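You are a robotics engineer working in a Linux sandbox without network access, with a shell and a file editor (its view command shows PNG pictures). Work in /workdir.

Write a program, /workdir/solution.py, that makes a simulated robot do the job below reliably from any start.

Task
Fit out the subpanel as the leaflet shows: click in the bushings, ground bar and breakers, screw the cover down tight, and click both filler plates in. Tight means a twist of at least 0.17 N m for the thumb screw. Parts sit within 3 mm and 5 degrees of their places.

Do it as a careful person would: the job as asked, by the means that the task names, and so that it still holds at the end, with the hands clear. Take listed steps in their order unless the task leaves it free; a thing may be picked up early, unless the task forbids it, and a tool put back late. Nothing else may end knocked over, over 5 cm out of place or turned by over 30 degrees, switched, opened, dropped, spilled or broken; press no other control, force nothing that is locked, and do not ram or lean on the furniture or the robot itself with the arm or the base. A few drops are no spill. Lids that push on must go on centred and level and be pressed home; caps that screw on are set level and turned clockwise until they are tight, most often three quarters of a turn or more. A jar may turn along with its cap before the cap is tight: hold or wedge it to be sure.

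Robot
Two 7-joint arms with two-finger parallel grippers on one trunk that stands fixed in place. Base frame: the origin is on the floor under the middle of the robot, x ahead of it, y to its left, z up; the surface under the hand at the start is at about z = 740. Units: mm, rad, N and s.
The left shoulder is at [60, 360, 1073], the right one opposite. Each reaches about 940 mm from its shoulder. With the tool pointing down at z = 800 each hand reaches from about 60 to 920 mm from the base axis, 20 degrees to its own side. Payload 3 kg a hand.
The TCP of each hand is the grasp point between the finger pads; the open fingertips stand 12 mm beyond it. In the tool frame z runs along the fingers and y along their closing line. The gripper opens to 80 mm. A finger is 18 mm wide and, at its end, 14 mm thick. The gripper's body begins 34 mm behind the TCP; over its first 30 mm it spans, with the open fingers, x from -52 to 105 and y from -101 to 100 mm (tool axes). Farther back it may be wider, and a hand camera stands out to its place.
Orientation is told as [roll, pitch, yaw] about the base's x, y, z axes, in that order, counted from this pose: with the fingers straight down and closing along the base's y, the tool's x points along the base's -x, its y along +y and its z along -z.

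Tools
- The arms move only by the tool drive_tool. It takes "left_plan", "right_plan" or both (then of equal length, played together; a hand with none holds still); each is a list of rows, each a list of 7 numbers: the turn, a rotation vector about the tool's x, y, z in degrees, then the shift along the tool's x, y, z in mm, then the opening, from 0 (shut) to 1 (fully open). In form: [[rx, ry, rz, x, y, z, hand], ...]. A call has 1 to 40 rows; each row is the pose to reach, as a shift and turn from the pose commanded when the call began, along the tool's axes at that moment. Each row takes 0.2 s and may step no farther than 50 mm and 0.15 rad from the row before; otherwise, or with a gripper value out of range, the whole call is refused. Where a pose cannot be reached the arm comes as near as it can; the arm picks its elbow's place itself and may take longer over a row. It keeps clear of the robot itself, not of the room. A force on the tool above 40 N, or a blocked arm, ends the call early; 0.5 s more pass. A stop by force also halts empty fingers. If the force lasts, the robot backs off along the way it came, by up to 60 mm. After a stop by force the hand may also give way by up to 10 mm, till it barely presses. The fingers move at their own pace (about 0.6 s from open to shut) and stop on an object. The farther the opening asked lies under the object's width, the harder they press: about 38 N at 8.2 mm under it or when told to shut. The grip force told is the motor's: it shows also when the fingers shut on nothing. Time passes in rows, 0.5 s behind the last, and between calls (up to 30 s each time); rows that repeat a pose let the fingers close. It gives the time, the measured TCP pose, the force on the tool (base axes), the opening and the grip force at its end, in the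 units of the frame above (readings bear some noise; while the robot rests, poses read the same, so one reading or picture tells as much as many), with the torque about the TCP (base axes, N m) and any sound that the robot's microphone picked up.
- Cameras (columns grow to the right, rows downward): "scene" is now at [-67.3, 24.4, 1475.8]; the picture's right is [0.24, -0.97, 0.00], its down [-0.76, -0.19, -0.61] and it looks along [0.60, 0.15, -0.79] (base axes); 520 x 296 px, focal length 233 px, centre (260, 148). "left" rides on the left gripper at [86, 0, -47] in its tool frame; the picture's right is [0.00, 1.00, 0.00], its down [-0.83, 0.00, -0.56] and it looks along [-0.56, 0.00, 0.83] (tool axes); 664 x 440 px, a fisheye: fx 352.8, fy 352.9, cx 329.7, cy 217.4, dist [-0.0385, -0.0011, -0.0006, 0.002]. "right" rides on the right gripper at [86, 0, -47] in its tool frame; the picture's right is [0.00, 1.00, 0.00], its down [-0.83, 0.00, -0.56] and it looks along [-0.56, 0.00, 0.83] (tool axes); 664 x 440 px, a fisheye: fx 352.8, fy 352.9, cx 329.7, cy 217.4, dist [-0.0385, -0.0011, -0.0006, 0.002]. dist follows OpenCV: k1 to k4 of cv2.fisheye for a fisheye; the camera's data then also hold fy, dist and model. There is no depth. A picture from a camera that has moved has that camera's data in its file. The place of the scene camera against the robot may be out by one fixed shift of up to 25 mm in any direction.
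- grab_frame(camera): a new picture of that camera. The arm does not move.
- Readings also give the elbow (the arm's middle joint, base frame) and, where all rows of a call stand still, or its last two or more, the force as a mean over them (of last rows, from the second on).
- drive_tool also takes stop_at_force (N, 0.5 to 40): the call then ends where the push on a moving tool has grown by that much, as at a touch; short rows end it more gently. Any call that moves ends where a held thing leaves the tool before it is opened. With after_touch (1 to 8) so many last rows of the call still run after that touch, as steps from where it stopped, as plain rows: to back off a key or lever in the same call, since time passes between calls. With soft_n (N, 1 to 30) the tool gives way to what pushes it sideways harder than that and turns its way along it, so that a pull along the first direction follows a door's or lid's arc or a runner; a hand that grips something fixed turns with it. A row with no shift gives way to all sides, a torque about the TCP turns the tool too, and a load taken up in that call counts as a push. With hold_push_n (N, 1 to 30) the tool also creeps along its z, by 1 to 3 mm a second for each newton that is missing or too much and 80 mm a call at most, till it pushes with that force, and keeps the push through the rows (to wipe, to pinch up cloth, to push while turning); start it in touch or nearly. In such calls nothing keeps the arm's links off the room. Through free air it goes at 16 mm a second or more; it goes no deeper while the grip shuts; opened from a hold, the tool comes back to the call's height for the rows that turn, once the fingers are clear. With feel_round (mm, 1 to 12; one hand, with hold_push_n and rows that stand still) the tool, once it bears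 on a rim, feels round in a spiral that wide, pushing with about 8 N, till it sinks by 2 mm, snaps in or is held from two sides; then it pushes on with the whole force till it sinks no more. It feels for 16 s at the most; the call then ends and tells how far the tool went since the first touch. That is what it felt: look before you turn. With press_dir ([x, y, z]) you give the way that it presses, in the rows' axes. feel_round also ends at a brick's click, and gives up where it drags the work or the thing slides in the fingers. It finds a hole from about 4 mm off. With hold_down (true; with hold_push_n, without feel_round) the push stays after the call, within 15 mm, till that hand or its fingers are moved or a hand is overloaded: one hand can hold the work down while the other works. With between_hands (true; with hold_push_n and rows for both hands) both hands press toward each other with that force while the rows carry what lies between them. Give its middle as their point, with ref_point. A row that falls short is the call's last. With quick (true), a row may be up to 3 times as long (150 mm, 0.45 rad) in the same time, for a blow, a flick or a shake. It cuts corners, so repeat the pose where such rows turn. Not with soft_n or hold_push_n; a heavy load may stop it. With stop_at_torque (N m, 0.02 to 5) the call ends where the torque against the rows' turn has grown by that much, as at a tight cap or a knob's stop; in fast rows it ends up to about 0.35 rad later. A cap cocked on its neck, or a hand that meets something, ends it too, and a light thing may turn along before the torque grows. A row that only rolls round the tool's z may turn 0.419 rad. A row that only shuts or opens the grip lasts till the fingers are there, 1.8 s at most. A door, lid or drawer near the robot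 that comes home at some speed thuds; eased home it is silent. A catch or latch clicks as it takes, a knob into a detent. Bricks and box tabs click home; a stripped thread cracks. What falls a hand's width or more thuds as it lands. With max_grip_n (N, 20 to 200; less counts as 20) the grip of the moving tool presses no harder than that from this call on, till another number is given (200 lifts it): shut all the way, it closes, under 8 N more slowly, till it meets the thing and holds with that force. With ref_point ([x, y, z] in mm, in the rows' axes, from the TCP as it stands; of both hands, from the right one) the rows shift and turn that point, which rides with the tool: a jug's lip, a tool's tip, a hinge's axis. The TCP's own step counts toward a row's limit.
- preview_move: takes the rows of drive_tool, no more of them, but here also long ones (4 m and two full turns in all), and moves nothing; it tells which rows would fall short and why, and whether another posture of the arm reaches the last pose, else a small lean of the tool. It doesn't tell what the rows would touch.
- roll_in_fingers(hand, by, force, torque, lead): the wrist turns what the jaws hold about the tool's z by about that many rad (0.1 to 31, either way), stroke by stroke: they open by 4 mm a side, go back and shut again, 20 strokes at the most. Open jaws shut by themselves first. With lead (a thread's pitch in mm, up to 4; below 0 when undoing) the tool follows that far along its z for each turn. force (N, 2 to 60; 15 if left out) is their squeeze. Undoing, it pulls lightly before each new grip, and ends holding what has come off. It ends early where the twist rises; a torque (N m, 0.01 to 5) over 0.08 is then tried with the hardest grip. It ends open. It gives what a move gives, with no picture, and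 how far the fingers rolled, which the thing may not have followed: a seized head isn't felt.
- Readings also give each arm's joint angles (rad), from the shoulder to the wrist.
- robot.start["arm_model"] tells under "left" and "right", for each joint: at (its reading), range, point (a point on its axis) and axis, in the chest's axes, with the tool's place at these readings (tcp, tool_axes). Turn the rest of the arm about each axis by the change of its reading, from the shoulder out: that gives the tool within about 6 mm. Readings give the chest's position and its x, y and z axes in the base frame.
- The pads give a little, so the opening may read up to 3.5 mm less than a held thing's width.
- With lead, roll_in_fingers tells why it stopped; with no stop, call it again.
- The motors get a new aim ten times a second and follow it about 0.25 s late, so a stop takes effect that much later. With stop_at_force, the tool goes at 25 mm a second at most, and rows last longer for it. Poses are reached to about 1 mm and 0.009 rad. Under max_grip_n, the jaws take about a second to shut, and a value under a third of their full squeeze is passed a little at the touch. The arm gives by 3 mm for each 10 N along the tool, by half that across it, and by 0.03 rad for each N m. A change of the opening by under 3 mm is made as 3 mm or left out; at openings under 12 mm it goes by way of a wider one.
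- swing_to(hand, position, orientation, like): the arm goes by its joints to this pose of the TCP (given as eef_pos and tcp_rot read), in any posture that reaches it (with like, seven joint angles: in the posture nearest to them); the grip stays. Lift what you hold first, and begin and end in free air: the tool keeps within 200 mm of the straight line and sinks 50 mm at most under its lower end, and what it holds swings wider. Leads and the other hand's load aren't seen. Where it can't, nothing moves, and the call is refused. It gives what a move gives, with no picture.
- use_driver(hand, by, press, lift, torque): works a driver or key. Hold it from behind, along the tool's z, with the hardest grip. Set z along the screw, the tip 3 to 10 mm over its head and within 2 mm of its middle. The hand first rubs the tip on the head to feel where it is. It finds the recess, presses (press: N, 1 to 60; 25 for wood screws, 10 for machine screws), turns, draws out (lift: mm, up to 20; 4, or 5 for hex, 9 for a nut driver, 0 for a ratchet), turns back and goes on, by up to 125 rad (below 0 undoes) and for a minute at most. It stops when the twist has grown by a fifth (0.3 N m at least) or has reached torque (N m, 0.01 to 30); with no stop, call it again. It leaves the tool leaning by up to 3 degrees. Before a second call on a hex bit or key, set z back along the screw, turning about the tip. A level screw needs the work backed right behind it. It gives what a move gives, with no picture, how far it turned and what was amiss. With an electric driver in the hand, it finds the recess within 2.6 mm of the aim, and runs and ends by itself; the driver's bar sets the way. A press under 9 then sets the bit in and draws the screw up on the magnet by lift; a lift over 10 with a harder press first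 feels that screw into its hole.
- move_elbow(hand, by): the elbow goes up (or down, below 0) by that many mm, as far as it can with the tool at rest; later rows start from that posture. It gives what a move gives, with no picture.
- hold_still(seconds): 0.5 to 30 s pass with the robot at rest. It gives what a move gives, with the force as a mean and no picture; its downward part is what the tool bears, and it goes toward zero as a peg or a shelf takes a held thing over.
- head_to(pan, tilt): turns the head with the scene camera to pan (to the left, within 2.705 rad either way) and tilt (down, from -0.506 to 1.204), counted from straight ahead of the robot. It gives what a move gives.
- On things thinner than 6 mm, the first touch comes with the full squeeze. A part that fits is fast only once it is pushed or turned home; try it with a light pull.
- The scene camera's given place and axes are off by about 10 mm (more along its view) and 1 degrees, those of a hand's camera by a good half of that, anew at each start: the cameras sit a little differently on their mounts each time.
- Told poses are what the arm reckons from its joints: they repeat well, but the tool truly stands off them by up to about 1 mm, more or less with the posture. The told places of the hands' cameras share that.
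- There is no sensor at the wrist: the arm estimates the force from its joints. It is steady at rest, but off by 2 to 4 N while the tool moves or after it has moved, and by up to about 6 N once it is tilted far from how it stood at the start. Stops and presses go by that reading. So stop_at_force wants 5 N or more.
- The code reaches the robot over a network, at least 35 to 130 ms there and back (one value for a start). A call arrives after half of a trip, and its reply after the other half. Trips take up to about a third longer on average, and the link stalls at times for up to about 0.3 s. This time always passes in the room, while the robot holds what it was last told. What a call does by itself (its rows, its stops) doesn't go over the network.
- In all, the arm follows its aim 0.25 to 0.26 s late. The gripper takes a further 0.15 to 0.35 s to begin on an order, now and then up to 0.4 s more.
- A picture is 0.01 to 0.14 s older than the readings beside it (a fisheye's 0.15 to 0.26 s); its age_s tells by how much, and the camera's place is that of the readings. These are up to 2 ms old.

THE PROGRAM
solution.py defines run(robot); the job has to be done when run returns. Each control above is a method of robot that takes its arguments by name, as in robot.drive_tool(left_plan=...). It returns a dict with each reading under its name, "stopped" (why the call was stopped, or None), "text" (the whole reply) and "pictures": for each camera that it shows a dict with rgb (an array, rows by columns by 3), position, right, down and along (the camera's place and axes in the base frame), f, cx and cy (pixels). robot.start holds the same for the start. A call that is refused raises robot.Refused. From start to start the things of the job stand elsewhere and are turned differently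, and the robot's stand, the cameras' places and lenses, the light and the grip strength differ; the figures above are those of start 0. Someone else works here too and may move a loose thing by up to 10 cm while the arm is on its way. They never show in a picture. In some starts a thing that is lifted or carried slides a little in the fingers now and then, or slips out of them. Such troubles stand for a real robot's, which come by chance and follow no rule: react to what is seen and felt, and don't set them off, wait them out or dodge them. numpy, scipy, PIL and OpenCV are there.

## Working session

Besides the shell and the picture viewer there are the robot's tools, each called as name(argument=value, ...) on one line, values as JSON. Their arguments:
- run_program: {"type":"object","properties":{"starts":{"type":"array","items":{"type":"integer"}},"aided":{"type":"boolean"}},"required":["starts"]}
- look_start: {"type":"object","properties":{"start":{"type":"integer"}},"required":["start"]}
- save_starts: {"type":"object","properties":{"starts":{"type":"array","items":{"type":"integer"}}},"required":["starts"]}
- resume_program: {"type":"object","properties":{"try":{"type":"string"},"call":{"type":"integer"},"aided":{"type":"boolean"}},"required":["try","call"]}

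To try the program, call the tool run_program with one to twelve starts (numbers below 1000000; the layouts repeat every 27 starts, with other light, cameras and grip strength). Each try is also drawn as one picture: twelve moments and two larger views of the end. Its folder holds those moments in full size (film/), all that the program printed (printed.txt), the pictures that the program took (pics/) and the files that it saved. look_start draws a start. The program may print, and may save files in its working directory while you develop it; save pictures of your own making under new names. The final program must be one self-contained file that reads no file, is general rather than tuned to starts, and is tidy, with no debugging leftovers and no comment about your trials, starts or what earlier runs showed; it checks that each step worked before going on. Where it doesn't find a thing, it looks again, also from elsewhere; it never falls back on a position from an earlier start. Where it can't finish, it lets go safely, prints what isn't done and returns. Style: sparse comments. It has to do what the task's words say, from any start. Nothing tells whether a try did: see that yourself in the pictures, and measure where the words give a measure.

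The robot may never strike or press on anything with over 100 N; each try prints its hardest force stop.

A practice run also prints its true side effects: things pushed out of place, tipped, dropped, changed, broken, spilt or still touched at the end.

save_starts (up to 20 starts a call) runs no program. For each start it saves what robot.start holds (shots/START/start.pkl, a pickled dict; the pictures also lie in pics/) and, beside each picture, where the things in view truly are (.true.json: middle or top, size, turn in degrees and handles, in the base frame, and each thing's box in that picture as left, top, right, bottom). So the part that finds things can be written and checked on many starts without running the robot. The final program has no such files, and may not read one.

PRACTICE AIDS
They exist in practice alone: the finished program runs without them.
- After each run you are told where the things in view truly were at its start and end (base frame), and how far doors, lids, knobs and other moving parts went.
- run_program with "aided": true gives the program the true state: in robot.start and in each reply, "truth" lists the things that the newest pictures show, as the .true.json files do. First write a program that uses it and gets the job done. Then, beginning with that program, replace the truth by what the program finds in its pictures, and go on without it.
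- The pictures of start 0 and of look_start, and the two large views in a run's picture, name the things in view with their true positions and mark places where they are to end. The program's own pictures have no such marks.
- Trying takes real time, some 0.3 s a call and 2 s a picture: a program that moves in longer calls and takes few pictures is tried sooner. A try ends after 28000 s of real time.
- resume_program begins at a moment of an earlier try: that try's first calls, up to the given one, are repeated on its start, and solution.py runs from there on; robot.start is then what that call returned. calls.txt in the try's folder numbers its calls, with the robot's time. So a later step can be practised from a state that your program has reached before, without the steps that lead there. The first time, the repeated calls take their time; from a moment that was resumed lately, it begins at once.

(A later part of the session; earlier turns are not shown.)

```bash
cd /workdir; cat src/a_core.py src/b_models.py
```

```text
"""Fits out a subpanel: bushings, ground bar, breakers, cover, thumb screws and filler plates."""
import collections
import dataclasses
import functools
import itertools

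import cv2
import numpy as np
from scipy import ndimage
from scipy.optimize import least_squares
from scipy.spatial import ConvexHull
from scipy.spatial.transform import Rotation

X, Y, Z = np.eye(3)
DOWN = np.diag([-1.0, 1.0, -1.0])
DEG = np.pi / 180
TABLE_Z = 740.0


class Trouble(Exception):
    """A step went wrong in a way that a new look and a new plan may mend."""


# ---------------------------------------------------------------- poses

def unit(v):
    v = np.asarray(v, float)
    return v / (np.linalg.norm(v, axis=-1, keepdims=True) + 1e-12)


def pose(R=None, p=(0, 0, 0)):
    T = np.eye(4)
    if R is not None:
        T[:3, :3] = R
    T[:3, 3] = p
    return T


def shift(*p):
    return pose(None, p if len(p) == 3 else p[0])


def turn(axis, angle=1.0):
    return pose(Rotation.from_rotvec(np.asarray(axis, float) * angle).as_matrix())


def twist(v):
    return pose(Rotation.from_rotvec(v[:3]).as_matrix(), v[3:])


def about(point, T):
    return shift(point) @ T @ shift(-np.asarray(point))


def inv(T):
    return np.linalg.inv(T)


def apply(T, points):
    return np.asarray(points, float) @ np.swapaxes(T[..., :3, :3], -1, -2) + (
        T[..., None, :3, 3] if T.ndim > 2 else T[:3, 3])


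def rotvec(T):
    return Rotation.from_matrix(T[..., :3, :3]).as_rotvec()


def apart(A, B):
    """Distance and angle between two poses."""
    return np.linalg.norm(A[:3, 3] - B[:3, 3]), np.linalg.norm(rotvec(inv(A) @ B))


def raised(T, height):
    return shift(0, 0, height) @ T


# ---------------------------------------------------------------- arm kinematics

class Kinematics:
    def __init__(self, model, chest):
        self.at = np.array(model["at"])
        self.low, self.high = np.array(model["range"]).T
        self.points = apply(chest, model["point"])
        self.axes = unit(np.array(model["axis"]) @ chest[:3, :3].T)
        self.tool = chest @ pose(Rotation.from_matrix(np.array(model["tool_axes"]).T).as_matrix(), model["tcp"])
        self.cross = np.cross(np.eye(3), self.axes[:, None])
        self.sense = np.sign(self.axes[0, 2])

    def forward(self, q):
        """Tool poses, joint points and joint axes for a batch of postures."""
        n = len(q)
        R, p = np.tile(np.eye(3), (n, 1, 1)), np.zeros((n, 3))
        points, axes = np.zeros((n, 7, 3)), np.zeros((n, 7, 3))
        for j, K in enumerate(self.cross):
            points[:, j], axes[:, j] = R @ self.points[j] + p, R @ self.axes[j]
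            a = (q[:, j] - self.at[j])[:, None, None]
            R = R @ (np.eye(3) + np.sin(a) * K + (1 - np.cos(a)) * (K @ K))
            p = points[:, j] - R @ self.points[j]
        T = np.tile(np.eye(4), (n, 1, 1))
        T[:, :3, :3], T[:, :3, 3] = R @ self.tool[:3, :3], R @ self.tool[:3, 3] + p
        return T, points, axes

    def refine(self, goals, q, steps=25, roll_freely=False):
        """Damped least squares from the given postures. Returns the postures and which reach their goal."""
        q = q.copy()
        low, high = self.low + 0.12, self.high - 0.12
        low[3] = 0.50
        for step in range(steps + 1):
            T, points, axes = self.forward(q)
            error = np.c_[(goals[:, :3, 3] - T[:, :3, 3]) / 300,
                          rotvec(goals[:, :3, :3] @ T[:, :3, :3].transpose(0, 2, 1))]
            size = np.linalg.norm(error, axis=1)
            if step == steps or size.max() < 1e-3:
                break
            J = np.concatenate([np.cross(axes, T[:, None, :3, 3] - points) / 300, axes], axis=2)
            free = np.clip(np.minimum(q - low, high - q) / 0.25, 0.04, 1) * [1, 1, 0.3, 1, 1, 1, 1]
            JW = J * free[:, :, None]
            damping = (1e-4 + 0.05 * size ** 2)[:, None, None] * np.eye(6)
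            move = (JW @ np.linalg.solve(J.transpose(0, 2, 1) @ JW + damping, error[:, :, None]))[:, :, 0]
            q += move * np.minimum(1, 0.5 / (np.abs(move).max(1, keepdims=True) + 1e-9))
            if roll_freely:
                q[:, :6] = np.clip(q[:, :6], low[:6], high[:6])
            else:
                q = np.clip(q, low, high)
        if roll_freely:
            middle = (low[6] + high[6]) / 2
            q[:, 6] = (q[:, 6] - middle + np.pi) % (2 * np.pi) - np.pi + middle
        return q, (size < 4e-3) & (q[:, 6] >= low[6]) & (q[:, 6] <= high[6])

    def solve(self, goals):
        """Elbow-up postures for a batch of tool poses, and which of them were found."""
        goals = np.asarray(goals).reshape(-1, 4, 4)
        best, found = np.tile(self.at, (len(goals), 1)), np.zeros(len(goals), bool)
        flange = goals[:, :3, 3] - 207 * goals[:, :3, 2] - self.points[0]
        near = np.linalg.norm(flange, axis=1) < 812
        for swivel, wrist in ((0, 0), (0.8, 0.8), (-0.8, -0.8), (0.4, -1.5), (-0.4, 1.5)):
            todo = np.flatnonzero(near & ~found)
            if not len(todo):
                break
            q = np.tile([0, 0.3, swivel, 1.9, wrist, 0.9, 0.0], (len(todo), 1))
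            q[:, 0] = self.sense * np.arctan2(flange[todo, 1], flange[todo, 0]) - 0.6 * swivel
            T, _, axes = self.forward(q)
            want, have = goals[todo, :3, 0], T[:, :3, 0]
            q[:, 6] = np.arctan2((np.cross(have, want) * axes[:, 6]).sum(1), (have * want).sum(1))
            q, ok = self.refine(goals[todo], q, roll_freely=True)
            ok &= (self.forward(q)[1][:, 3, 2] > self.points[0, 2] - 130) & (np.abs(q[:, 2]) < 1.9)
            best[todo[ok]], found[todo[ok]] = q[ok], True
        return best, found

    def balls(self, q):
        """Spheres that cover the forearm and wrist, as centres (n, k, 3) and radii (k)."""
        T, points, axes = self.forward(q)
        elbow, wrist, side = points[:, 3], points[:, 5], axes[:, 5]
        flange = T[:, :3, 3] - 207 * T[:, :3, 2]
        centres = [elbow, 0.7 * elbow + 0.3 * wrist, 0.35 * elbow + 0.65 * wrist, wrist + 50 * side,
                   wrist - 50 * side, flange, flange + 60 * T[:, :3, 2]]
        return np.stack(centres, axis=1), np.array([100, 85, 95, 62, 62, 60, 52.0])


# ---------------------------------------------------------------- shapes

class Solid:
    """A convex piece with one look, its bounding planes and points along its edges."""

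    def __init__(self, corners, look, spacing=3.0, facing=None):
        self.corners, self.look, self.facing = np.asarray(corners, float), look, facing
        hull = ConvexHull(self.corners)
        self.faces = self.corners[hull.simplices]
        self.planes = np.unique(hull.equations.round(6), axis=0)
        rows = []
        for f, (simplex, neighbours) in enumerate(zip(hull.simplices, hull.neighbors)):
            for k, g in enumerate(neighbours):
                n, m = hull.equations[f, :3], hull.equations[g, :3]
                if g > f and n @ m < 0.9999:
                    a, b = self.corners[np.delete(simplex, k)]
                    count = max(1, round(np.linalg.norm(b - a) / spacing))
                    rows += [[a + (b - a) * (i + 0.5) / count, unit(b - a), n, m] for i in range(count)]
        self.edges = np.array(rows)

    def depth(self, points):
        """How far outside the points lie (negative inside)."""
        return (points @ self.planes[:, :3].T + self.planes[:, 3]).max(-1)

    def span(self, origin, direction):
        """Where lines enter and leave the solid; a line misses if it leaves first."""
        rate = direction @ self.planes[:, :3].T
        rate = np.where(np.abs(rate) < 1e-9, 1e-9, rate)
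        t = -(origin @ self.planes[:, :3].T + self.planes[:, 3]) / rate
        return np.where(rate < 0, t, -np.inf).max(-1), np.where(rate > 0, t, np.inf).min(-1)

    def skin(self, spacing):
        """The corners, and points about that far apart on the faces."""
        points = []
        for a, b, c in self.faces:
            n = int(2 * max(np.linalg.norm(e) for e in (a - b, b - c, c - a)) / spacing) + 1
            points += [a + (b - a) * i / n + (c - a) * j / n for i in range(n + 1) for j in range(n + 1 - i)]
        points = np.array(points)
        return np.vstack([self.corners, points[np.unique(np.rint(points / spacing), axis=0, return_index=True)[1]]])


def both(size):
    return (-size, size) if np.isscalar(size) else size


def slab(x, y, z, look="dark", **options):
    return Solid(list(itertools.product(both(x), both(y), both(z))), look, **options)


def drum(radius, z, look="dark", x=0.0, sides=24):
    ring = np.arange(sides) * 2 * np.pi / sides
    return Solid([(x + radius * np.cos(a), radius * np.sin(a), h) for a in ring for h in z], look)


def circle(radius, x, y, z, count=12):
    """Points and tangents along a round mark on a top face."""
    return [((x + radius * np.cos(a), y + radius * np.sin(a), z), (-np.sin(a), np.cos(a), 0))
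            for a in np.arange(count) * 2 * np.pi / count]


@dataclasses.dataclass(eq=False)
class Shape:
    name: str
    look: str
    solids: list
    rests: list = ()       # turns that lay it down in other ways than upright
    count: int = 1
    symmetry: int = 1      # like positions in a turn about z
    pinches: list = ()     # where jaws can close on it: middle, closing line, width
    marks: list = ()       # edges of colour on faces that look along z
    flips: list = ()       # turns that keep the outline, but move the badge
    badge: tuple = ()      # points, the way they face, and a measure of their colour

    def __post_init__(self):
        self.corners = np.vstack([s.corners for s in self.solids])
        self.middle = (self.corners.min(0) + self.corners.max(0)) / 2
        self.radius = np.linalg.norm(self.corners - self.middle, axis=1).max()
        self.round = self.symmetry > 2
        self.alike = np.array([turn(Z, 2 * np.pi * k / self.symmetry) for k in range(self.symmetry)])
        self.marks = np.array(self.marks, float).reshape(-1, 2, 3)
        self.rests = [self.settled(R @ shift(-self.middle), 0) for R in (np.eye(4), *self.rests)]

    def settled(self, T, z):
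        return raised(T, z - apply(T, self.corners)[:, 2].min())

    def depth(self, points):
        return np.min([s.depth(points) for s in self.solids], axis=0)

    def shown(self, T):
        """The solids whose look can be relied on; bare metal mirrors the table, except on top."""
        return [s for s in self.solids if s.look != "mirror" and (s.facing is None or T[2, :3] @ s.facing > 0.6)]

    def skin(self):
        return np.vstack([s.skin(max(5.0, self.radius / 12)) for s in self.solids])


def chroma(colours):
    return 1 - colours.min(-1) / (colours.max(-1) + 12)


def greenness(colours):
    return colours @ [-3, 3, 0] / (colours.sum(-1) + 30)


def coolness(colours):
    return colours @ [-3, 0, 3] / (colours.sum(-1) + 30)


def breaker_shape(name, half, count):
    solids = [slab(half, 38, (0, 41)), slab(half, 21, (41, 53)), slab(half - 2.5, 4.5, (53, 66), "toggle")]
    pinches = [((0, 0, 48), Y, 42)] + [((0, y, 20.5), Z, 41) for y in (-32, 32)]
    pinches += [((0, y, z), X, 2 * half) for y, z in ((0, 40), (0, 25), (-25, 30), (25, 30))]
    label = np.array([(x * (half - 4), y, 53.3) for x in (-1, 0, 1) for y in (-18, -15, -12, -9)])
    rests = [turn(Y, 90 * DEG), turn(Y, -90 * DEG), turn(X, 90 * DEG), turn(X, -90 * DEG)]
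    return Shape(name, "dark", solids, rests, count, pinches=pinches, flips=[turn(Z, np.pi)], badge=(label, Z, chroma))


def bar_shape():
    screws = np.arange(-45, 46, 15)
    solids = [slab(55, 5, (0, 14), "mirror"), *(drum(3.5, (14, 16), "mirror", x, 8) for x in screws),
              slab(55, 5, (13.5, 14), "pale", facing=Z), slab(55, 5, (0, 0.5), "pale", facing=-Z),
              slab(55, (4.5, 5), (0, 14), "pale", facing=Y), slab(55, (-5, -4.5), (0, 14), "pale", facing=-Y)]
    pinches = [((x, 0, 8), Y, 10) for x in screws[::3]] + [((x, 0, 8), Z, 16) for x in screws]
    return Shape("ground bar", "pale", solids, [turn(X, 90 * DEG), turn(X, np.pi)], 1, 2, pinches,
                 marks=[mark for x in screws for mark in circle(3.5, x, 0, 16.01, 8)],
                 flips=[about((0, 0, 7), turn(X, np.pi))],
                 badge=(np.array([(x, 0, 16.01) for x in screws]), None, greenness))


CORNERS = [(-144, 83), (144, -83), (144, 83), (-144, -83)]
KNOCKOUTS = [(x, 71) for x in (-90, -30, 30, 90)]
SLOTS = np.arange(12) * 19 - 104.5


def box_shape():
    marks = [((x + 9.5, y, 27), Y) for x in SLOTS[[1, 3, 4, 5, 6, 7, 8, 9]] for y in (-52.5, -51, -49.5, -48)]
    marks += [mark for x, y in KNOCKOUTS for mark in circle(11, x, y, 10.5, 16)]
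    marks += [mark for x, y in CORNERS for mark in circle(3.5, x, y, 69.01)]
    return Shape("box", "grey", [slab(160, 100, (0, 69), "grey", spacing=6), slab(176, 11, (0, 2.5), "mirror")], marks=marks)


NARROW, WIDE = breaker_shape("breaker", 9, 6), breaker_shape("double breaker", 18.5, 2)
BAR, BOX = bar_shape(), box_shape()
BUSHING = Shape("bushing", "pale", [drum(13.7, (6, 23), "pale"), drum(10.5, (0, 6), "pale"), drum(7, (0, 23), "hole")],
                [turn(X, np.pi), turn(X, 90 * DEG)], 4, 24, [((0, 0, 15), X, 27.4)])
SCREW = Shape("thumb screw", "dark", [drum(12, (18, 30)), drum(7, (14, 18), "grey", sides=12),
                                      drum(2.5, (0, 14), "grey", sides=8)],
              [turn(X, np.pi), turn(X, 90 * DEG)], 4, 24, [((0, 0, 24), X, 24)],
              flips=[about((0, 0, 24), turn(Y, np.pi))],
              badge=(np.array([(0, 0, z) for z in (5, 8, 11, 14, 16)]), None, coolness))
FILLER = Shape("filler plate", "dark", [slab(9, 24, (5.5, 7.5)), slab(8.5, 21, (0, 5.5)), slab(2.5, 12, (7.5, 21.5))],
               [turn(Y, 115 * DEG), turn(Y, 85 * DEG), turn(Y, np.pi)], 2, 2,
               [((0, 0, 15), Y, 24), ((0, 0, 15), X, 5), ((0, 0, 5), Y, 48), ((0, 0, 5), X, 18)])
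COVER = Shape("cover", "grey", [slab(164, 104, (0, 10), "grey", spacing=6), slab(114.5, 22, (0, 10), "hole", spacing=9),
                                slab(40, (-51, -37), (10, 38))],
              pinches=[((0, -44, 30), Y, 14)], marks=[mark for x, y in CORNERS for mark in circle(3.5, x, y, 10.01)])
PARTS = [WIDE, NARROW, BAR, BUSHING, SCREW, FILLER]


class Thing:
    def __init__(self, shape, T, colour=None, share=1.0):
        self.shape, self.T, self.colour, self.share = shape, T, colour, share

    @property
    def middle(self):
        return apply(self.T, self.shape.middle)

    @property
    def name(self):
        return f"{self.colour} {self.shape.name}" if self.colour else self.shape.name

    def depth(self, points):
        return self.shape.depth(apply(inv(self.T), points))

    def overlaps(self, other, by=3.0):
        if np.linalg.norm(self.middle - other.middle) > self.shape.radius + other.shape.radius:
            return False
        return any(b.depth(apply(a.T, np.vstack([a.shape.skin, a.shape.middle]))).min() < -by
                   for a, b in ((self, other), (other, self)))


# The hand in its tool frame: body, the block behind it, camera, camera stalk and wrist.
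HAND = [Solid([(x * half, y * 101, z) for x in (-1, 1) for y in (-1, 1) for half, z in ((21, -34), (27, -60), (27, -110))],
              "hand"),
        slab((-52, -20), 17, (-82, -44)), slab((78, 110), 16, (-82, -47)),
        Solid([(x, y, z + dz) for x, z in ((26, -94), (80, -70)) for y in (-12, 12) for dz in (-12, 12)], "hand"),
        drum(45, (-170, -100), sides=12)]


@functools.lru_cache(None)
def finger_solids(gap):
    solids = []
    for side in (1, -1):
        for sections in (((12, 9, 14), (-6, 9, 14)), ((-6, 9, 14), (-20, 10.5, 26), (-40, 10.5, 26))):
            solids.append(Solid([(x * half, side * (gap / 2 + y), z) for z, half, thick in sections
                                 for x in (-1, 1) for y in (0, thick)], "finger", 10))
    return solids
```

```bash
cd /workdir; cat src/c_vision.py
```

```text
# ---------------------------------------------------------------- pictures

CAMERA = pose(Rotation.from_matrix([[0, -0.8272, -0.562], [1, 0, 0], [0, -0.562, 0.8272]]).as_matrix(), (86, 0, -47))


def sample(image, pixels, border=0):
    flat = np.asarray(pixels, np.float32).reshape(-1, pixels.shape[-2] if pixels.ndim > 2 else 1, 2)
    values = cv2.remap(image, flat, None, cv2.INTER_LINEAR, borderValue=border)
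    return values.reshape(pixels.shape[:-1] + image.shape[2:])


def grow(mask, radius):
    disc = cv2.getStructuringElement(cv2.MORPH_ELLIPSE, (2 * abs(radius) + 1,) * 2)
    return (cv2.dilate if radius > 0 else cv2.erode)(mask.astype(np.uint8), disc) > 0


class View:
    """A hand camera's fisheye picture, its place, and which pixels look like what."""

    def __init__(self, picture, tool, gap, mount):
        self.rgb = np.asarray(picture["rgb"])
        axes = Rotation.from_matrix(np.c_[picture["right"], picture["down"], picture["along"]])
        self.told = pose(axes.as_matrix(), picture["position"])
        self.focal = np.array([picture["f"], picture["fy"]])
        self.centre = np.array([picture["cx"], picture["cy"]])
        self.dist = np.array(picture["dist"])
        self.tool, self.gap = tool, gap
        self.mount(mount)
        self.classify()

    def mount(self, correction):
        self.T = self.told @ twist(correction)
        self.eye = self.T[:3, 3]

    def stretch(self, angle):
        k, a2 = self.dist, angle * angle
        return 1 + a2 * (k[0] + a2 * (k[1] + a2 * (k[2] + a2 * k[3])))

    def project(self, points):
        q = (points - self.eye) @ self.T[:3, :3]
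        r = np.hypot(q[..., 0], q[..., 1]) + 1e-9
        angle = np.minimum(np.arctan2(r, q[..., 2]), 1.6)
        return q[..., :2] * (angle * self.stretch(angle) / r)[..., None] * self.focal + self.centre

    def on_plane(self, pixels, z):
        d = (pixels - self.centre) / self.focal
        angle = seen = np.hypot(d[:, 0], d[:, 1]) + 1e-9
        for _ in range(6):
            angle = seen / self.stretch(angle)
        rays = np.c_[d * (np.sin(angle) / seen)[:, None], np.cos(angle)] @ self.T[:3, :3].T
        return self.eye + rays * ((z - self.eye[2]) / rays[:, 2:])

    def cover(self, solids, T):
        """The pixels that the solids take up."""
        mask = np.zeros(self.rgb.shape[:2], np.uint8)
        for solid in solids:
            pixels = self.project(apply(T, np.vstack([solid.corners, solid.edges[::2, 0]])))
            cv2.fillConvexPoly(mask, cv2.convexHull((pixels * 8).astype(np.int32)), 1, shift=3)
        return mask > 0

    def classify(self):
        image = cv2.GaussianBlur(self.rgb.astype(np.float32), (0, 0), 0.7)
        rows, columns = np.indices(image.shape[:2])
        self.valid = np.hypot(columns - self.centre[0], rows - self.centre[1]) < 1.02 * self.focal[0]
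        self.valid[:2] = self.valid[-2:] = self.valid[:, :2] = self.valid[:, -2:] = False
        self.valid &= ~grow(self.cover(finger_solids(round(self.gap)), self.tool), 14)
        r, g, b = np.moveaxis(image, 2, 0)
        total = r + g + b
        warmth = (r - b) / (total + 10)
        yellowness = (2 * g - r - b) / (total + 10)
        brown = self.valid & (warmth > 0.09) & (warmth < 0.3) & (np.abs(yellowness) < 0.07)
        usual, tint, self.level = 0.17, 0.0, 330.0
        if brown.sum() > 3000:
            usual, tint, self.level = (np.median(values[brown]) for values in (warmth, yellowness, total))
        warm = warmth > usual - 0.07 + np.clip(0.55 - total / self.level, 0, 0.3) * 0.4
        toggle = (warmth > usual + 0.12) | warm & (yellowness > tint + 0.06) & (total > 0.6 * self.level)
        toggle |= (chroma(image) > 0.3) & ((g > 1.15 * r) | (b > 1.25 * r))
        toggle |= warm & grow(grow(grow(grow(toggle, -1), 1), 5), -5)
        self.looks = {
            "table": warm & ~toggle,
            "bare": grow(warm & ~toggle, -1),
            "toggle": toggle,
            "dark": ~warm & ~toggle & (total < 0.7 * self.level),
            "pale": ~warm & ((total > 0.7 * self.level) & ~toggle | (g > 1.1 * r) & (g > 1.1 * b)),
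            "grey": ~warm,
        }
        for mask in self.looks.values():
            mask &= self.valid
        self.image = image * (330 / self.level)


class Grid:
    """Square cells over a part of the table."""

    def __init__(self, low, high, cell):
        self.low, self.cell = np.asarray(low, float)[:2], cell
        self.shape = tuple(np.ceil((np.asarray(high)[:2] - self.low) / cell).astype(int) + 1)

    @functools.lru_cache(8)
    def points(self, z):
        xy = np.moveaxis(np.indices(self.shape), 0, -1) * self.cell + self.low
        return np.dstack([xy, np.full(self.shape, z)])

    def place(self, i, j):
        return self.low + self.cell * np.array([i, j])

    def read(self, values, points):
        index = np.rint((points[..., :2] - self.low) / self.cell).astype(int)
        return values[np.clip(index[..., 0], 0, self.shape[0] - 1), np.clip(index[..., 1], 0, self.shape[1] - 1)]


def peak(scores):
    """The best score's place, to a fraction of a cell, or None if it lies on the border."""
    i, j = np.unravel_index(scores.argmax(), scores.shape)
    if min(i, j) == 0 or i == scores.shape[0] - 1 or j == scores.shape[1] - 1:
        return None
    lines = scores[i - 1:i + 2, j], scores[i, j - 1:j + 2]
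    return np.array([i, j]) + [0.5 * (a - c) / (a - 2 * b + c - 1e-9) for a, b, c in lines]


def match_table(views, grid, reach, half=16):
    """Patches of the table's grain that two views share: rows of both views' numbers and pixels."""
    grain, clear = [], []
    for view in views:
        pixels = view.project(grid.points(TABLE_Z))
        grey = np.log(sample(view.image, pixels).sum(2) + 10)
        grain.append(cv2.GaussianBlur(grey, (0, 0), 1.0) - cv2.GaussianBlur(grey, (0, 0), 4.5))
        bare = sample(view.looks["table"].astype(np.float32), pixels) > 0.5
        bare &= np.linalg.norm(grid.points(TABLE_Z)[..., :2] - view.eye[:2], axis=2) < 1.3 * (view.eye[2] - TABLE_Z)
        clear.append(grow(bare & (np.abs(grain[-1]) < 0.08), -half - 7))
    rows, edge = [], half + reach
    for a, b in itertools.combinations(range(len(views)), 2):
        shared = (clear[a] & clear[b])[edge:-edge:half, edge:-edge:half]
        for i, j in np.argwhere(shared) * half + edge:
            scores = cv2.matchTemplate(grain[b][i - edge:i + edge + 1, j - edge:j + edge + 1],
                                       grain[a][i - half:i + half + 1, j - half:j + half + 1], cv2.TM_CCOEFF_NORMED)
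            found = peak(scores)
            if found is not None and scores.max() > 0.7:
                here, there = grid.place(i, j), grid.place(*(found - reach + (i, j)))
                rows.append([a, b, *views[a].project(np.r_[here, TABLE_Z]), *views[b].project(np.r_[there, TABLE_Z])])
    return np.array(rows).reshape(-1, 6)


def calibrate(views, grid):
    """How the camera really sits on its hand, from the table's grain in overlapping views."""
    correction = np.zeros(6)
    for reach in (24, 8, 5):
        rows = match_table(views, grid, reach)

        def misfit(guess):
            ends = np.zeros((2, len(rows), 3))
            for k, view in enumerate(views):
                view.mount(guess)
                for side in (0, 1):
                    mine = rows[:, side] == k
                    ends[side, mine] = view.on_plane(rows[mine, 2 + 2 * side:4 + 2 * side], TABLE_Z)
            return np.r_[(ends[0] - ends[1])[:, :2].ravel(), guess / [0.02, 0.02, 0.02, 10, 10, 10]]

        fit = least_squares(misfit, correction, loss="cauchy", f_scale=reach / 10, x_scale="jac")
        correction = fit.x
        error = np.median(np.abs(misfit(correction)))
    return correction, len(rows), error


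# ---------------------------------------------------------------- fitting shapes to pictures

def hidden_by(solids, eye, points):
    """Which points lie behind the solids as seen from the eye."""
    hidden = np.zeros(len(points), bool)
    for solid in solids:
        enter, leave = solid.span(eye, points - eye)
        hidden |= enter < np.minimum(leave, 1)
    return hidden


def outline(shape, T, eye):
    """Points on a shape's outline and on its marks as seen from the eye, the directions across them,
    and which of them are marks."""
    eye = apply(inv(T), eye)
    solids = shape.shown(T)
    p, tangent = shape.marks.transpose(1, 0, 2)
    seen = unit(eye - p)[:, 2] > 0.35
    if shape is BOX:
        rim = p + (eye - p) * ((69 - p[:, 2]) / (eye[2] - p[:, 2]))[:, None]
        seen &= (np.abs(rim[:, :2]) < (155, 95)).all(1)
    points, across = [p[seen]], [unit(np.cross(tangent, p - eye))[seen]]
    for solid in solids:
        if solid.look != shape.look:
            continue
        p, tangent, n, m = solid.edges.transpose(1, 0, 2)
        rim = ((p - eye) * n).sum(1) * ((p - eye) * m).sum(1) < 0
        p, out = p[rim], unit(np.cross(tangent[rim], p[rim] - eye))
        out *= np.sign((out * (n + m)[rim]).sum(1))[:, None]
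        bare = ~hidden_by([s for s in solids if s is not solid], eye, eye + 2 * (p + 0.7 * out - eye))
        points.append(p[bare])
        across.append(out[bare])
    points = np.vstack(points)
    return apply(T, points), np.vstack(across) @ T[:3, :3].T, np.arange(len(points)) < seen.sum()


def find_edges(shape, T, view, reach, taken):
    """For each point of the outline: the point, the direction across, how far that way the picture has
    the edge (nan if it has none), the size of a pixel there, and whether anything is in the way."""
    points, across, mark = outline(shape, T, view.eye)
    if len(points):
        seen = (sample(view.valid.view(np.uint8), view.project(points)) > 0) & (~mark | (reach <= 4))
        points, across, mark = points[seen], across[seen], mark[seen] | (shape is BAR)
    if not len(points):
        return np.zeros((0, 9))
    pixel = np.linalg.norm(points - view.eye, axis=1) / view.focal[0]
    count = int(reach / (0.5 * pixel.mean())) + 8
    offsets = 0.5 * pixel[:, None] * np.arange(-count, count + 1)
    pixels = view.project(points[:, None] + offsets[..., None] * across[:, None])
    change = np.gradient(ndimage.gaussian_filter1d(sample(view.image, pixels), 1.0, axis=1), axis=1)
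    rise = np.where(mark[:, None], np.linalg.norm(change, axis=2) / 3, change[..., 0] - change[..., 2])
    table = sample(view.looks["table"].view(np.uint8), pixels) > 0
    inside = sample(view.looks["grey"].view(np.uint8), pixels) > 0
    covered = sample(taken[view].view(np.uint8), pixels)[:, count] > 0
    crest = np.zeros(rise.shape, bool)
    crest[:, 5:-5] = ((rise[:, 5:-5] >= rise[:, 4:-6]) & (rise[:, 5:-5] > rise[:, 6:-4])
                      & (mark[:, None] | table[:, 10:] & inside[:, :-10]))
    merit = rise * crest / (1 + (offsets / (reach + pixel[:, None])) ** 2)
    k, rows = np.clip(merit.argmax(1), 1, 2 * count - 1), np.arange(len(points))
    a, b, c = rise[rows, k - 1], rise[rows, k], rise[rows, k + 1]
    found = offsets[rows, k] + 0.25 * pixel * (a - c) / np.minimum(a - 2 * b + c, -1e-6)
    return np.c_[points, across, np.where(crest[rows, k] & (b > 1.0) & ~covered, found, np.nan), pixel, covered]


PLANAR, LEVEL, FREE = np.eye(6)[:, 2:5], np.eye(6)[:, 2:], np.eye(6)


def fit(shape, T, taken, freedom=PLANAR, reaches=(6, 3, 1.5)):
    """Moves a shape till its outline lies on the edges in the views, which map to the pixels that other
    things take up. Returns the pose and the share of the outline that then lies on an edge."""
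    share = 0.0
    for reach in reaches:
        rows = np.vstack([np.zeros((0, 9))] + [find_edges(shape, T, view, reach, taken) for view in taken])
        good = rows[np.isfinite(rows[:, 6])]
        if len(good) < 8:
            return T, 0.0
        middle, gap, pixel = apply(T, shape.middle), good[:, 6], good[:, 7]
        A = np.c_[np.cross(good[:, :3] - middle, good[:, 3:6]), good[:, 3:6]] @ freedom
        steady = freedom.T @ np.diag([shape.radius ** 2] * 3 + [1] * 3) @ freedom * (8 if shape.round else 1)
        A, steady = np.c_[A, pixel], np.pad(steady * 0.3, (0, 1)) + np.diag([0] * len(steady) + [30])
        step = np.zeros(A.shape[1])
        for scale in (1, 0.7, 0.5, 0.35, 0.35):
            weight = 1 / (1 + ((gap - A @ step) / (scale * max(reach * 0.6, 1.2))) ** 2) ** 2 / (0.3 + pixel) ** 2
            step = np.linalg.solve(A.T @ (A * weight[:, None]) + steady, A.T @ (weight * gap))
        T = about(middle, twist(freedom @ step[:-1])) @ T
        share = np.sum(np.abs(gap - A @ step) < 0.5 + 0.7 * pixel) / np.sum(1 - 0.8 * rows[:, 8])
    return T, share


def agreement(shape, T, taken):
    """How much of the views a shape explains that nothing else does (mm² a view), which share
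    of its pixels that is, and which share shows bare table."""
    sums = np.zeros(4)
    solids = shape.shown(T)
    main = [s for s in solids if s.look == shape.look]
    for view, other in taken.items():
        eye = apply(inv(T), view.eye)
        masks = {shape.look: view.cover(main, T)}
        for solid in solids:
            if solid.look != shape.look:
                mask = view.cover([solid], T)
                if solid.look != "hole" and hidden_by(main, eye, solid.corners).mean() > 0.7:
                    mask &= ~masks[shape.look]
                masks[shape.look] &= ~mask
                masks[solid.look] = mask | masks.get(solid.look, False)
        area = (np.linalg.norm(eye - shape.middle) / view.focal[0]) ** 2
        for look, mask in masks.items():
            if look != "hole":
                at = np.flatnonzero(mask & view.valid)
                free = ~other.flat[at]
                stress = 3 if look == "toggle" else 1
                sums += area * stress * np.array([len(at), free.sum(), (view.looks[look].flat[at] & free).sum(),
                                                  (view.looks["bare"].flat[at] & free).sum()])
    whole, free, new, bare = sums
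    free = 0.75 * free + 0.25 * whole + 1e-6
    return (new - 2 * bare) / max(len(taken), 1), new / free, bare / free


def taken_by(things, views):
    """For each view, the pixels that the things take up."""
    taken = {view: np.zeros(view.valid.shape, bool) for view in views}
    for view, thing in itertools.product(views, things):
        way = thing.middle - view.eye
        if way @ view.T[:3, 2] > 0.2 * np.linalg.norm(way):
            taken[view] |= view.cover(thing.shape.solids, thing.T)
    return {view: grow(mask, 2) for view, mask in taken.items()}


def views_of(taken, thing, most=7):
    """The nearest of the views that look down on a thing and have much of it clear."""
    points, merit = apply(thing.T, thing.shape.skin[::5]), {}
    for view, other in taken.items():
        way = view.eye - thing.middle
        if np.hypot(*way[:2]) < 1.5 * way[2]:
            clear = sample((view.valid & ~other).view(np.uint8), view.project(points)).mean()
            if clear > 0.3:
                merit[view] = clear / np.linalg.norm(way)
    return {view: taken[view] for view in sorted(merit, key=merit.get, reverse=True)[:most]}


def badge_score(shape, T, taken):
    """How strongly the views show the badge's colour where this pose puts it, and on how much ground."""
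    points, facing, measure = shape.badge
    total = weights = 1e-9
    for view, other in taken.items():
        eye, pixels = apply(inv(T), view.eye), view.project(apply(T, points))
        weight = (sample((view.valid & ~other).view(np.uint8), pixels) > 0) * (300 / np.linalg.norm(eye)) ** 2
        weight *= ~hidden_by([s for s in shape.solids if s.look != "grey"], eye, points)
        if facing is not None:
            weight *= np.clip(unit(eye - points) @ facing - 0.15, 0, 1)
        total, weights = total + weight @ measure(sample(view.image, pixels)), weights + weight.sum()
    return total / weights, weights / len(points)


def toggle_colour(thing, views):
    """The name of a breaker's toggle colour, or None if too little of it shows."""
    toggle = [s for s in thing.shape.solids if s.look == "toggle"]
    pixels = np.vstack([view.image[view.cover(toggle, thing.T) & grow(view.looks["toggle"], -1)] for view in views])
    if len(pixels) < 8:
        return None
    r, g, b = np.median(pixels / pixels.sum(1, keepdims=True), axis=0)
    if b > max(r, g):
        return "blue"
    if g > 1.15 * r:
        return "green"
    if thing.shape is WIDE:
        return "orange"
    return "red" if g - b < 0.35 * (r - b) else "yellow"


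def inspect(thing, taken):
    """Settles what an outline leaves open: which way round a thing lies, and a breaker's colour."""
    shape = thing.shape
    if shape.round and abs(thing.T[2, 2]) < 0.9:
        thing.T = thing.T @ turn(Z, -np.arctan2(thing.T[2, 0], thing.T[2, 1]))
    foot = apply(thing.T, shape.corners)[:, 2].min()
    for flip in shape.flips:
        other = shape.settled(thing.T @ flip, foot)
        if abs(other[2, 3] - (thing.T @ flip)[2, 3]) < 2.5:
            (now, ground), (then, other_ground) = (badge_score(shape, T, taken) for T in (thing.T, other))
            if other_ground > 0.05 and then > (now + 0.02 if ground > 0.05 else 0.2):
                thing.T = other
            elif ground > 0.05 > other_ground and now < 0.05 and shape is BAR:
                thing.T = other
    if shape in (NARROW, WIDE):
        thing.colour = toggle_colour(thing, taken) or thing.colour


# ---------------------------------------------------------------- finding things

def votes(views, points, masks):
    """For points in space: the weight of the views that show them (first mask), and the share with each
    further mask set."""
    sums = 0
    for view in views:
        way = view.eye - points
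        steep = np.hypot(way[..., 0], way[..., 1]) < 1.5 * way[..., 2]
        layers = np.dstack(masks(view)).astype(np.float32)
        weight = steep * 300 / np.linalg.norm(way, axis=-1)
        sums = sums + sample(layers * layers[..., :1], view.project(points)) * weight[..., None]
    return sums[..., 0], *np.moveaxis(sums[..., 1:] / (sums[..., :1] + 0.2), -1, 0)


LEVELS = {"dark": (4, 13, 25, 45), "grey": (4, 13, 25, 45), "pale": (5, 9.5, 13.5, 21)}


@functools.lru_cache(None)
def templates(shape, cell):
    """For each way of resting: the poses at the origin, their sections at the levels, and the same with a rim."""
    n = int(shape.radius / cell) + 4
    cells = np.stack([Grid((-n * cell,) * 2, (n * cell,) * 2, cell).points(z) for z in LEVELS[shape.look]], axis=2)
    sets = []
    for rest in shape.rests:
        points = apply(inv(rest), cells)
        depth = shape.depth(points)
        inside = (depth < 0).astype(np.float32)
        for solid in shape.solids:
            if solid.look in ("toggle", "hole"):
                inside[solid.depth(points) < 0.5] = 0
        rimmed = inside - np.float32(0.25) * ((depth > 0.7 * cell) & (depth < 2.2 * cell))
        yaws = np.arange(0, 360, 360 if shape.round and abs(rest[2, 2]) > 0.9 else 10 if shape.radius < 55 else 5)
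        warps = [cv2.getRotationMatrix2D((n, n), float(yaw), 1) for yaw in yaws]
        sets.append(([turn(Z, yaw * DEG) @ rest for yaw in yaws],
                     *([cv2.warpAffine(layers, M, (2 * n + 1,) * 2) for M in warps] for layers in (inside, rimmed))))
    return n, sets


def candidates(shape, evidence, grid, window):
    """Resting poses, within a window of the grid, in which the shape fills what the views leave uncarved."""
    n, sets = templates(shape, grid.cell)
    rows, columns = window
    crop = np.pad(evidence, ((n, n), (n, n), (0, 0)))[rows.start:rows.stop + 2 * n, columns.start:columns.stop + 2 * n]
    found = []
    for poses, insides, rimmed in sets:
        volume = insides[0].sum()
        if evidence[window].clip(0).sum() < 0.3 * volume:
            continue
        scores = np.array([cv2.matchTemplate(crop, kernel, cv2.TM_CCORR) for kernel in rimmed])
        least = (0.2 if shape is BAR else 0.4) * volume
        tops = (scores == ndimage.maximum_filter(scores, (5, 7, 7), mode="wrap")) & (scores > least)
        for k, i, j in np.argwhere(tops):
            if (crop[i:i + 2 * n + 1, j:j + 2 * n + 1] * insides[k]).sum() > 0.4 * least:
                T = shift(*grid.place(rows.start + i, columns.start + j), TABLE_Z) @ poses[k]
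                found.append((scores[k, i, j], Thing(shape, T)))
    return found


def detect(views, grid, shapes, known, allowed):
    """The things of these shapes that rest on the grid's part of the table, besides the known ones."""
    taken = taken_by(known, views)
    options, things = [], []
    for look in sorted({shape.look for shape in shapes}):
        layers = []
        for z in LEVELS[look]:
            _, bare, alike = votes(views, grid.points(TABLE_Z + z),
                                   lambda view: (view.valid & ~taken[view], view.looks["table"], view.looks[look]))
            carved = (1.5 if look == "pale" else 3) * np.clip(2.5 * bare - 0.15, 0, 1)
            layers.append(np.minimum(1, 2.2 * alike) * allowed - carved)
        evidence = np.dstack(layers).astype(np.float32)
        blobs = ndimage.label(grow(grow(evidence[..., :3].max(2) > 0.45, -1), 4))[0]
        for window, shape in itertools.product(ndimage.find_objects(blobs), shapes):
            options += candidates(shape, evidence, grid, window) if shape.look == look else []
    options.sort(key=lambda option: -option[0])

    def accept(thing):
        if agreement(thing.shape, thing.T, views_of(taken, thing))[1] > 0.45:
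            if not any(thing.overlaps(other) for other in known + things):
                things.append(thing)
                for view, mask in taken_by([thing], views).items():
                    taken[view] |= mask
                options[:] = [c for c in options if thing.depth(c[1].middle) > 0]

    doubtful = []
    while options:
        top, first = options[0]
        rivals = [c for c in options if c[0] > 0.45 * top
                  and np.linalg.norm((c[1].middle - first.middle)[:2]) < 0.6 * first.shape.radius][:16]
        options[:] = [c for c in options if c not in rivals]
        seen_in, merits = views_of(taken, first), {}
        for _, thing in rivals if len(seen_in) > 1 else ():
            if agreement(thing.shape, thing.T, dict(list(seen_in.items())[:3]))[1] < 0.3:
                continue
            thing.T, thing.share = fit(thing.shape, thing.T, seen_in, reaches=(2.5 * grid.cell, 1.5 * grid.cell, 1.5))
            gain, new, bare = agreement(thing.shape, thing.T, seen_in)
            if DEBUG: print('   ', thing.name, thing.T[2, :3], thing.middle, round(thing.share, 2), round(gain), round(new, 2), round(bare, 2))
            if thing.share > 0.33 and new > 0.45 and bare < 0.17 and grid.read(allowed, thing.middle):
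                if not any(thing.overlaps(other) for other in known + things):
                    merits[thing] = gain * thing.share ** 1.5
        if merits and max(merits, key=merits.get).share > 0.5:
            accept(max(merits, key=merits.get))
        else:
            doubtful += merits
    for thing in sorted(doubtful, key=lambda t: -t.share - t.shape.radius / 300):
        accept(thing)
    for thing in things:
        polish(thing, views, known + things)
    return things


def polish(thing, views, things):
    """Fits a thing again among its neighbours, and lets it lean or stand higher if the views insist."""
    near = [t for t in things if t is not thing and np.linalg.norm(t.middle - thing.middle) < t.shape.radius + 150]
    seen_in = views_of(taken_by(near, views), thing)
    if not seen_in:
        return
    thing.T, thing.share = fit(thing.shape, thing.T, seen_in, reaches=(3, 1.5))
    if thing.shape in PARTS and thing.share < 0.85:
        T, share = fit(thing.shape, thing.T, seen_in, FREE, (5, 4, 3, 2, 1.5))
        moved = apply(T, thing.shape.corners)[:, 2] - apply(thing.T, thing.shape.corners)[:, 2]
        if share > thing.share + 0.12 and moved.max() > 2.5 and moved.min() > -2.5:
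            thing.T, thing.share = T, share
    inspect(thing, seen_in)
DEBUG=0
```

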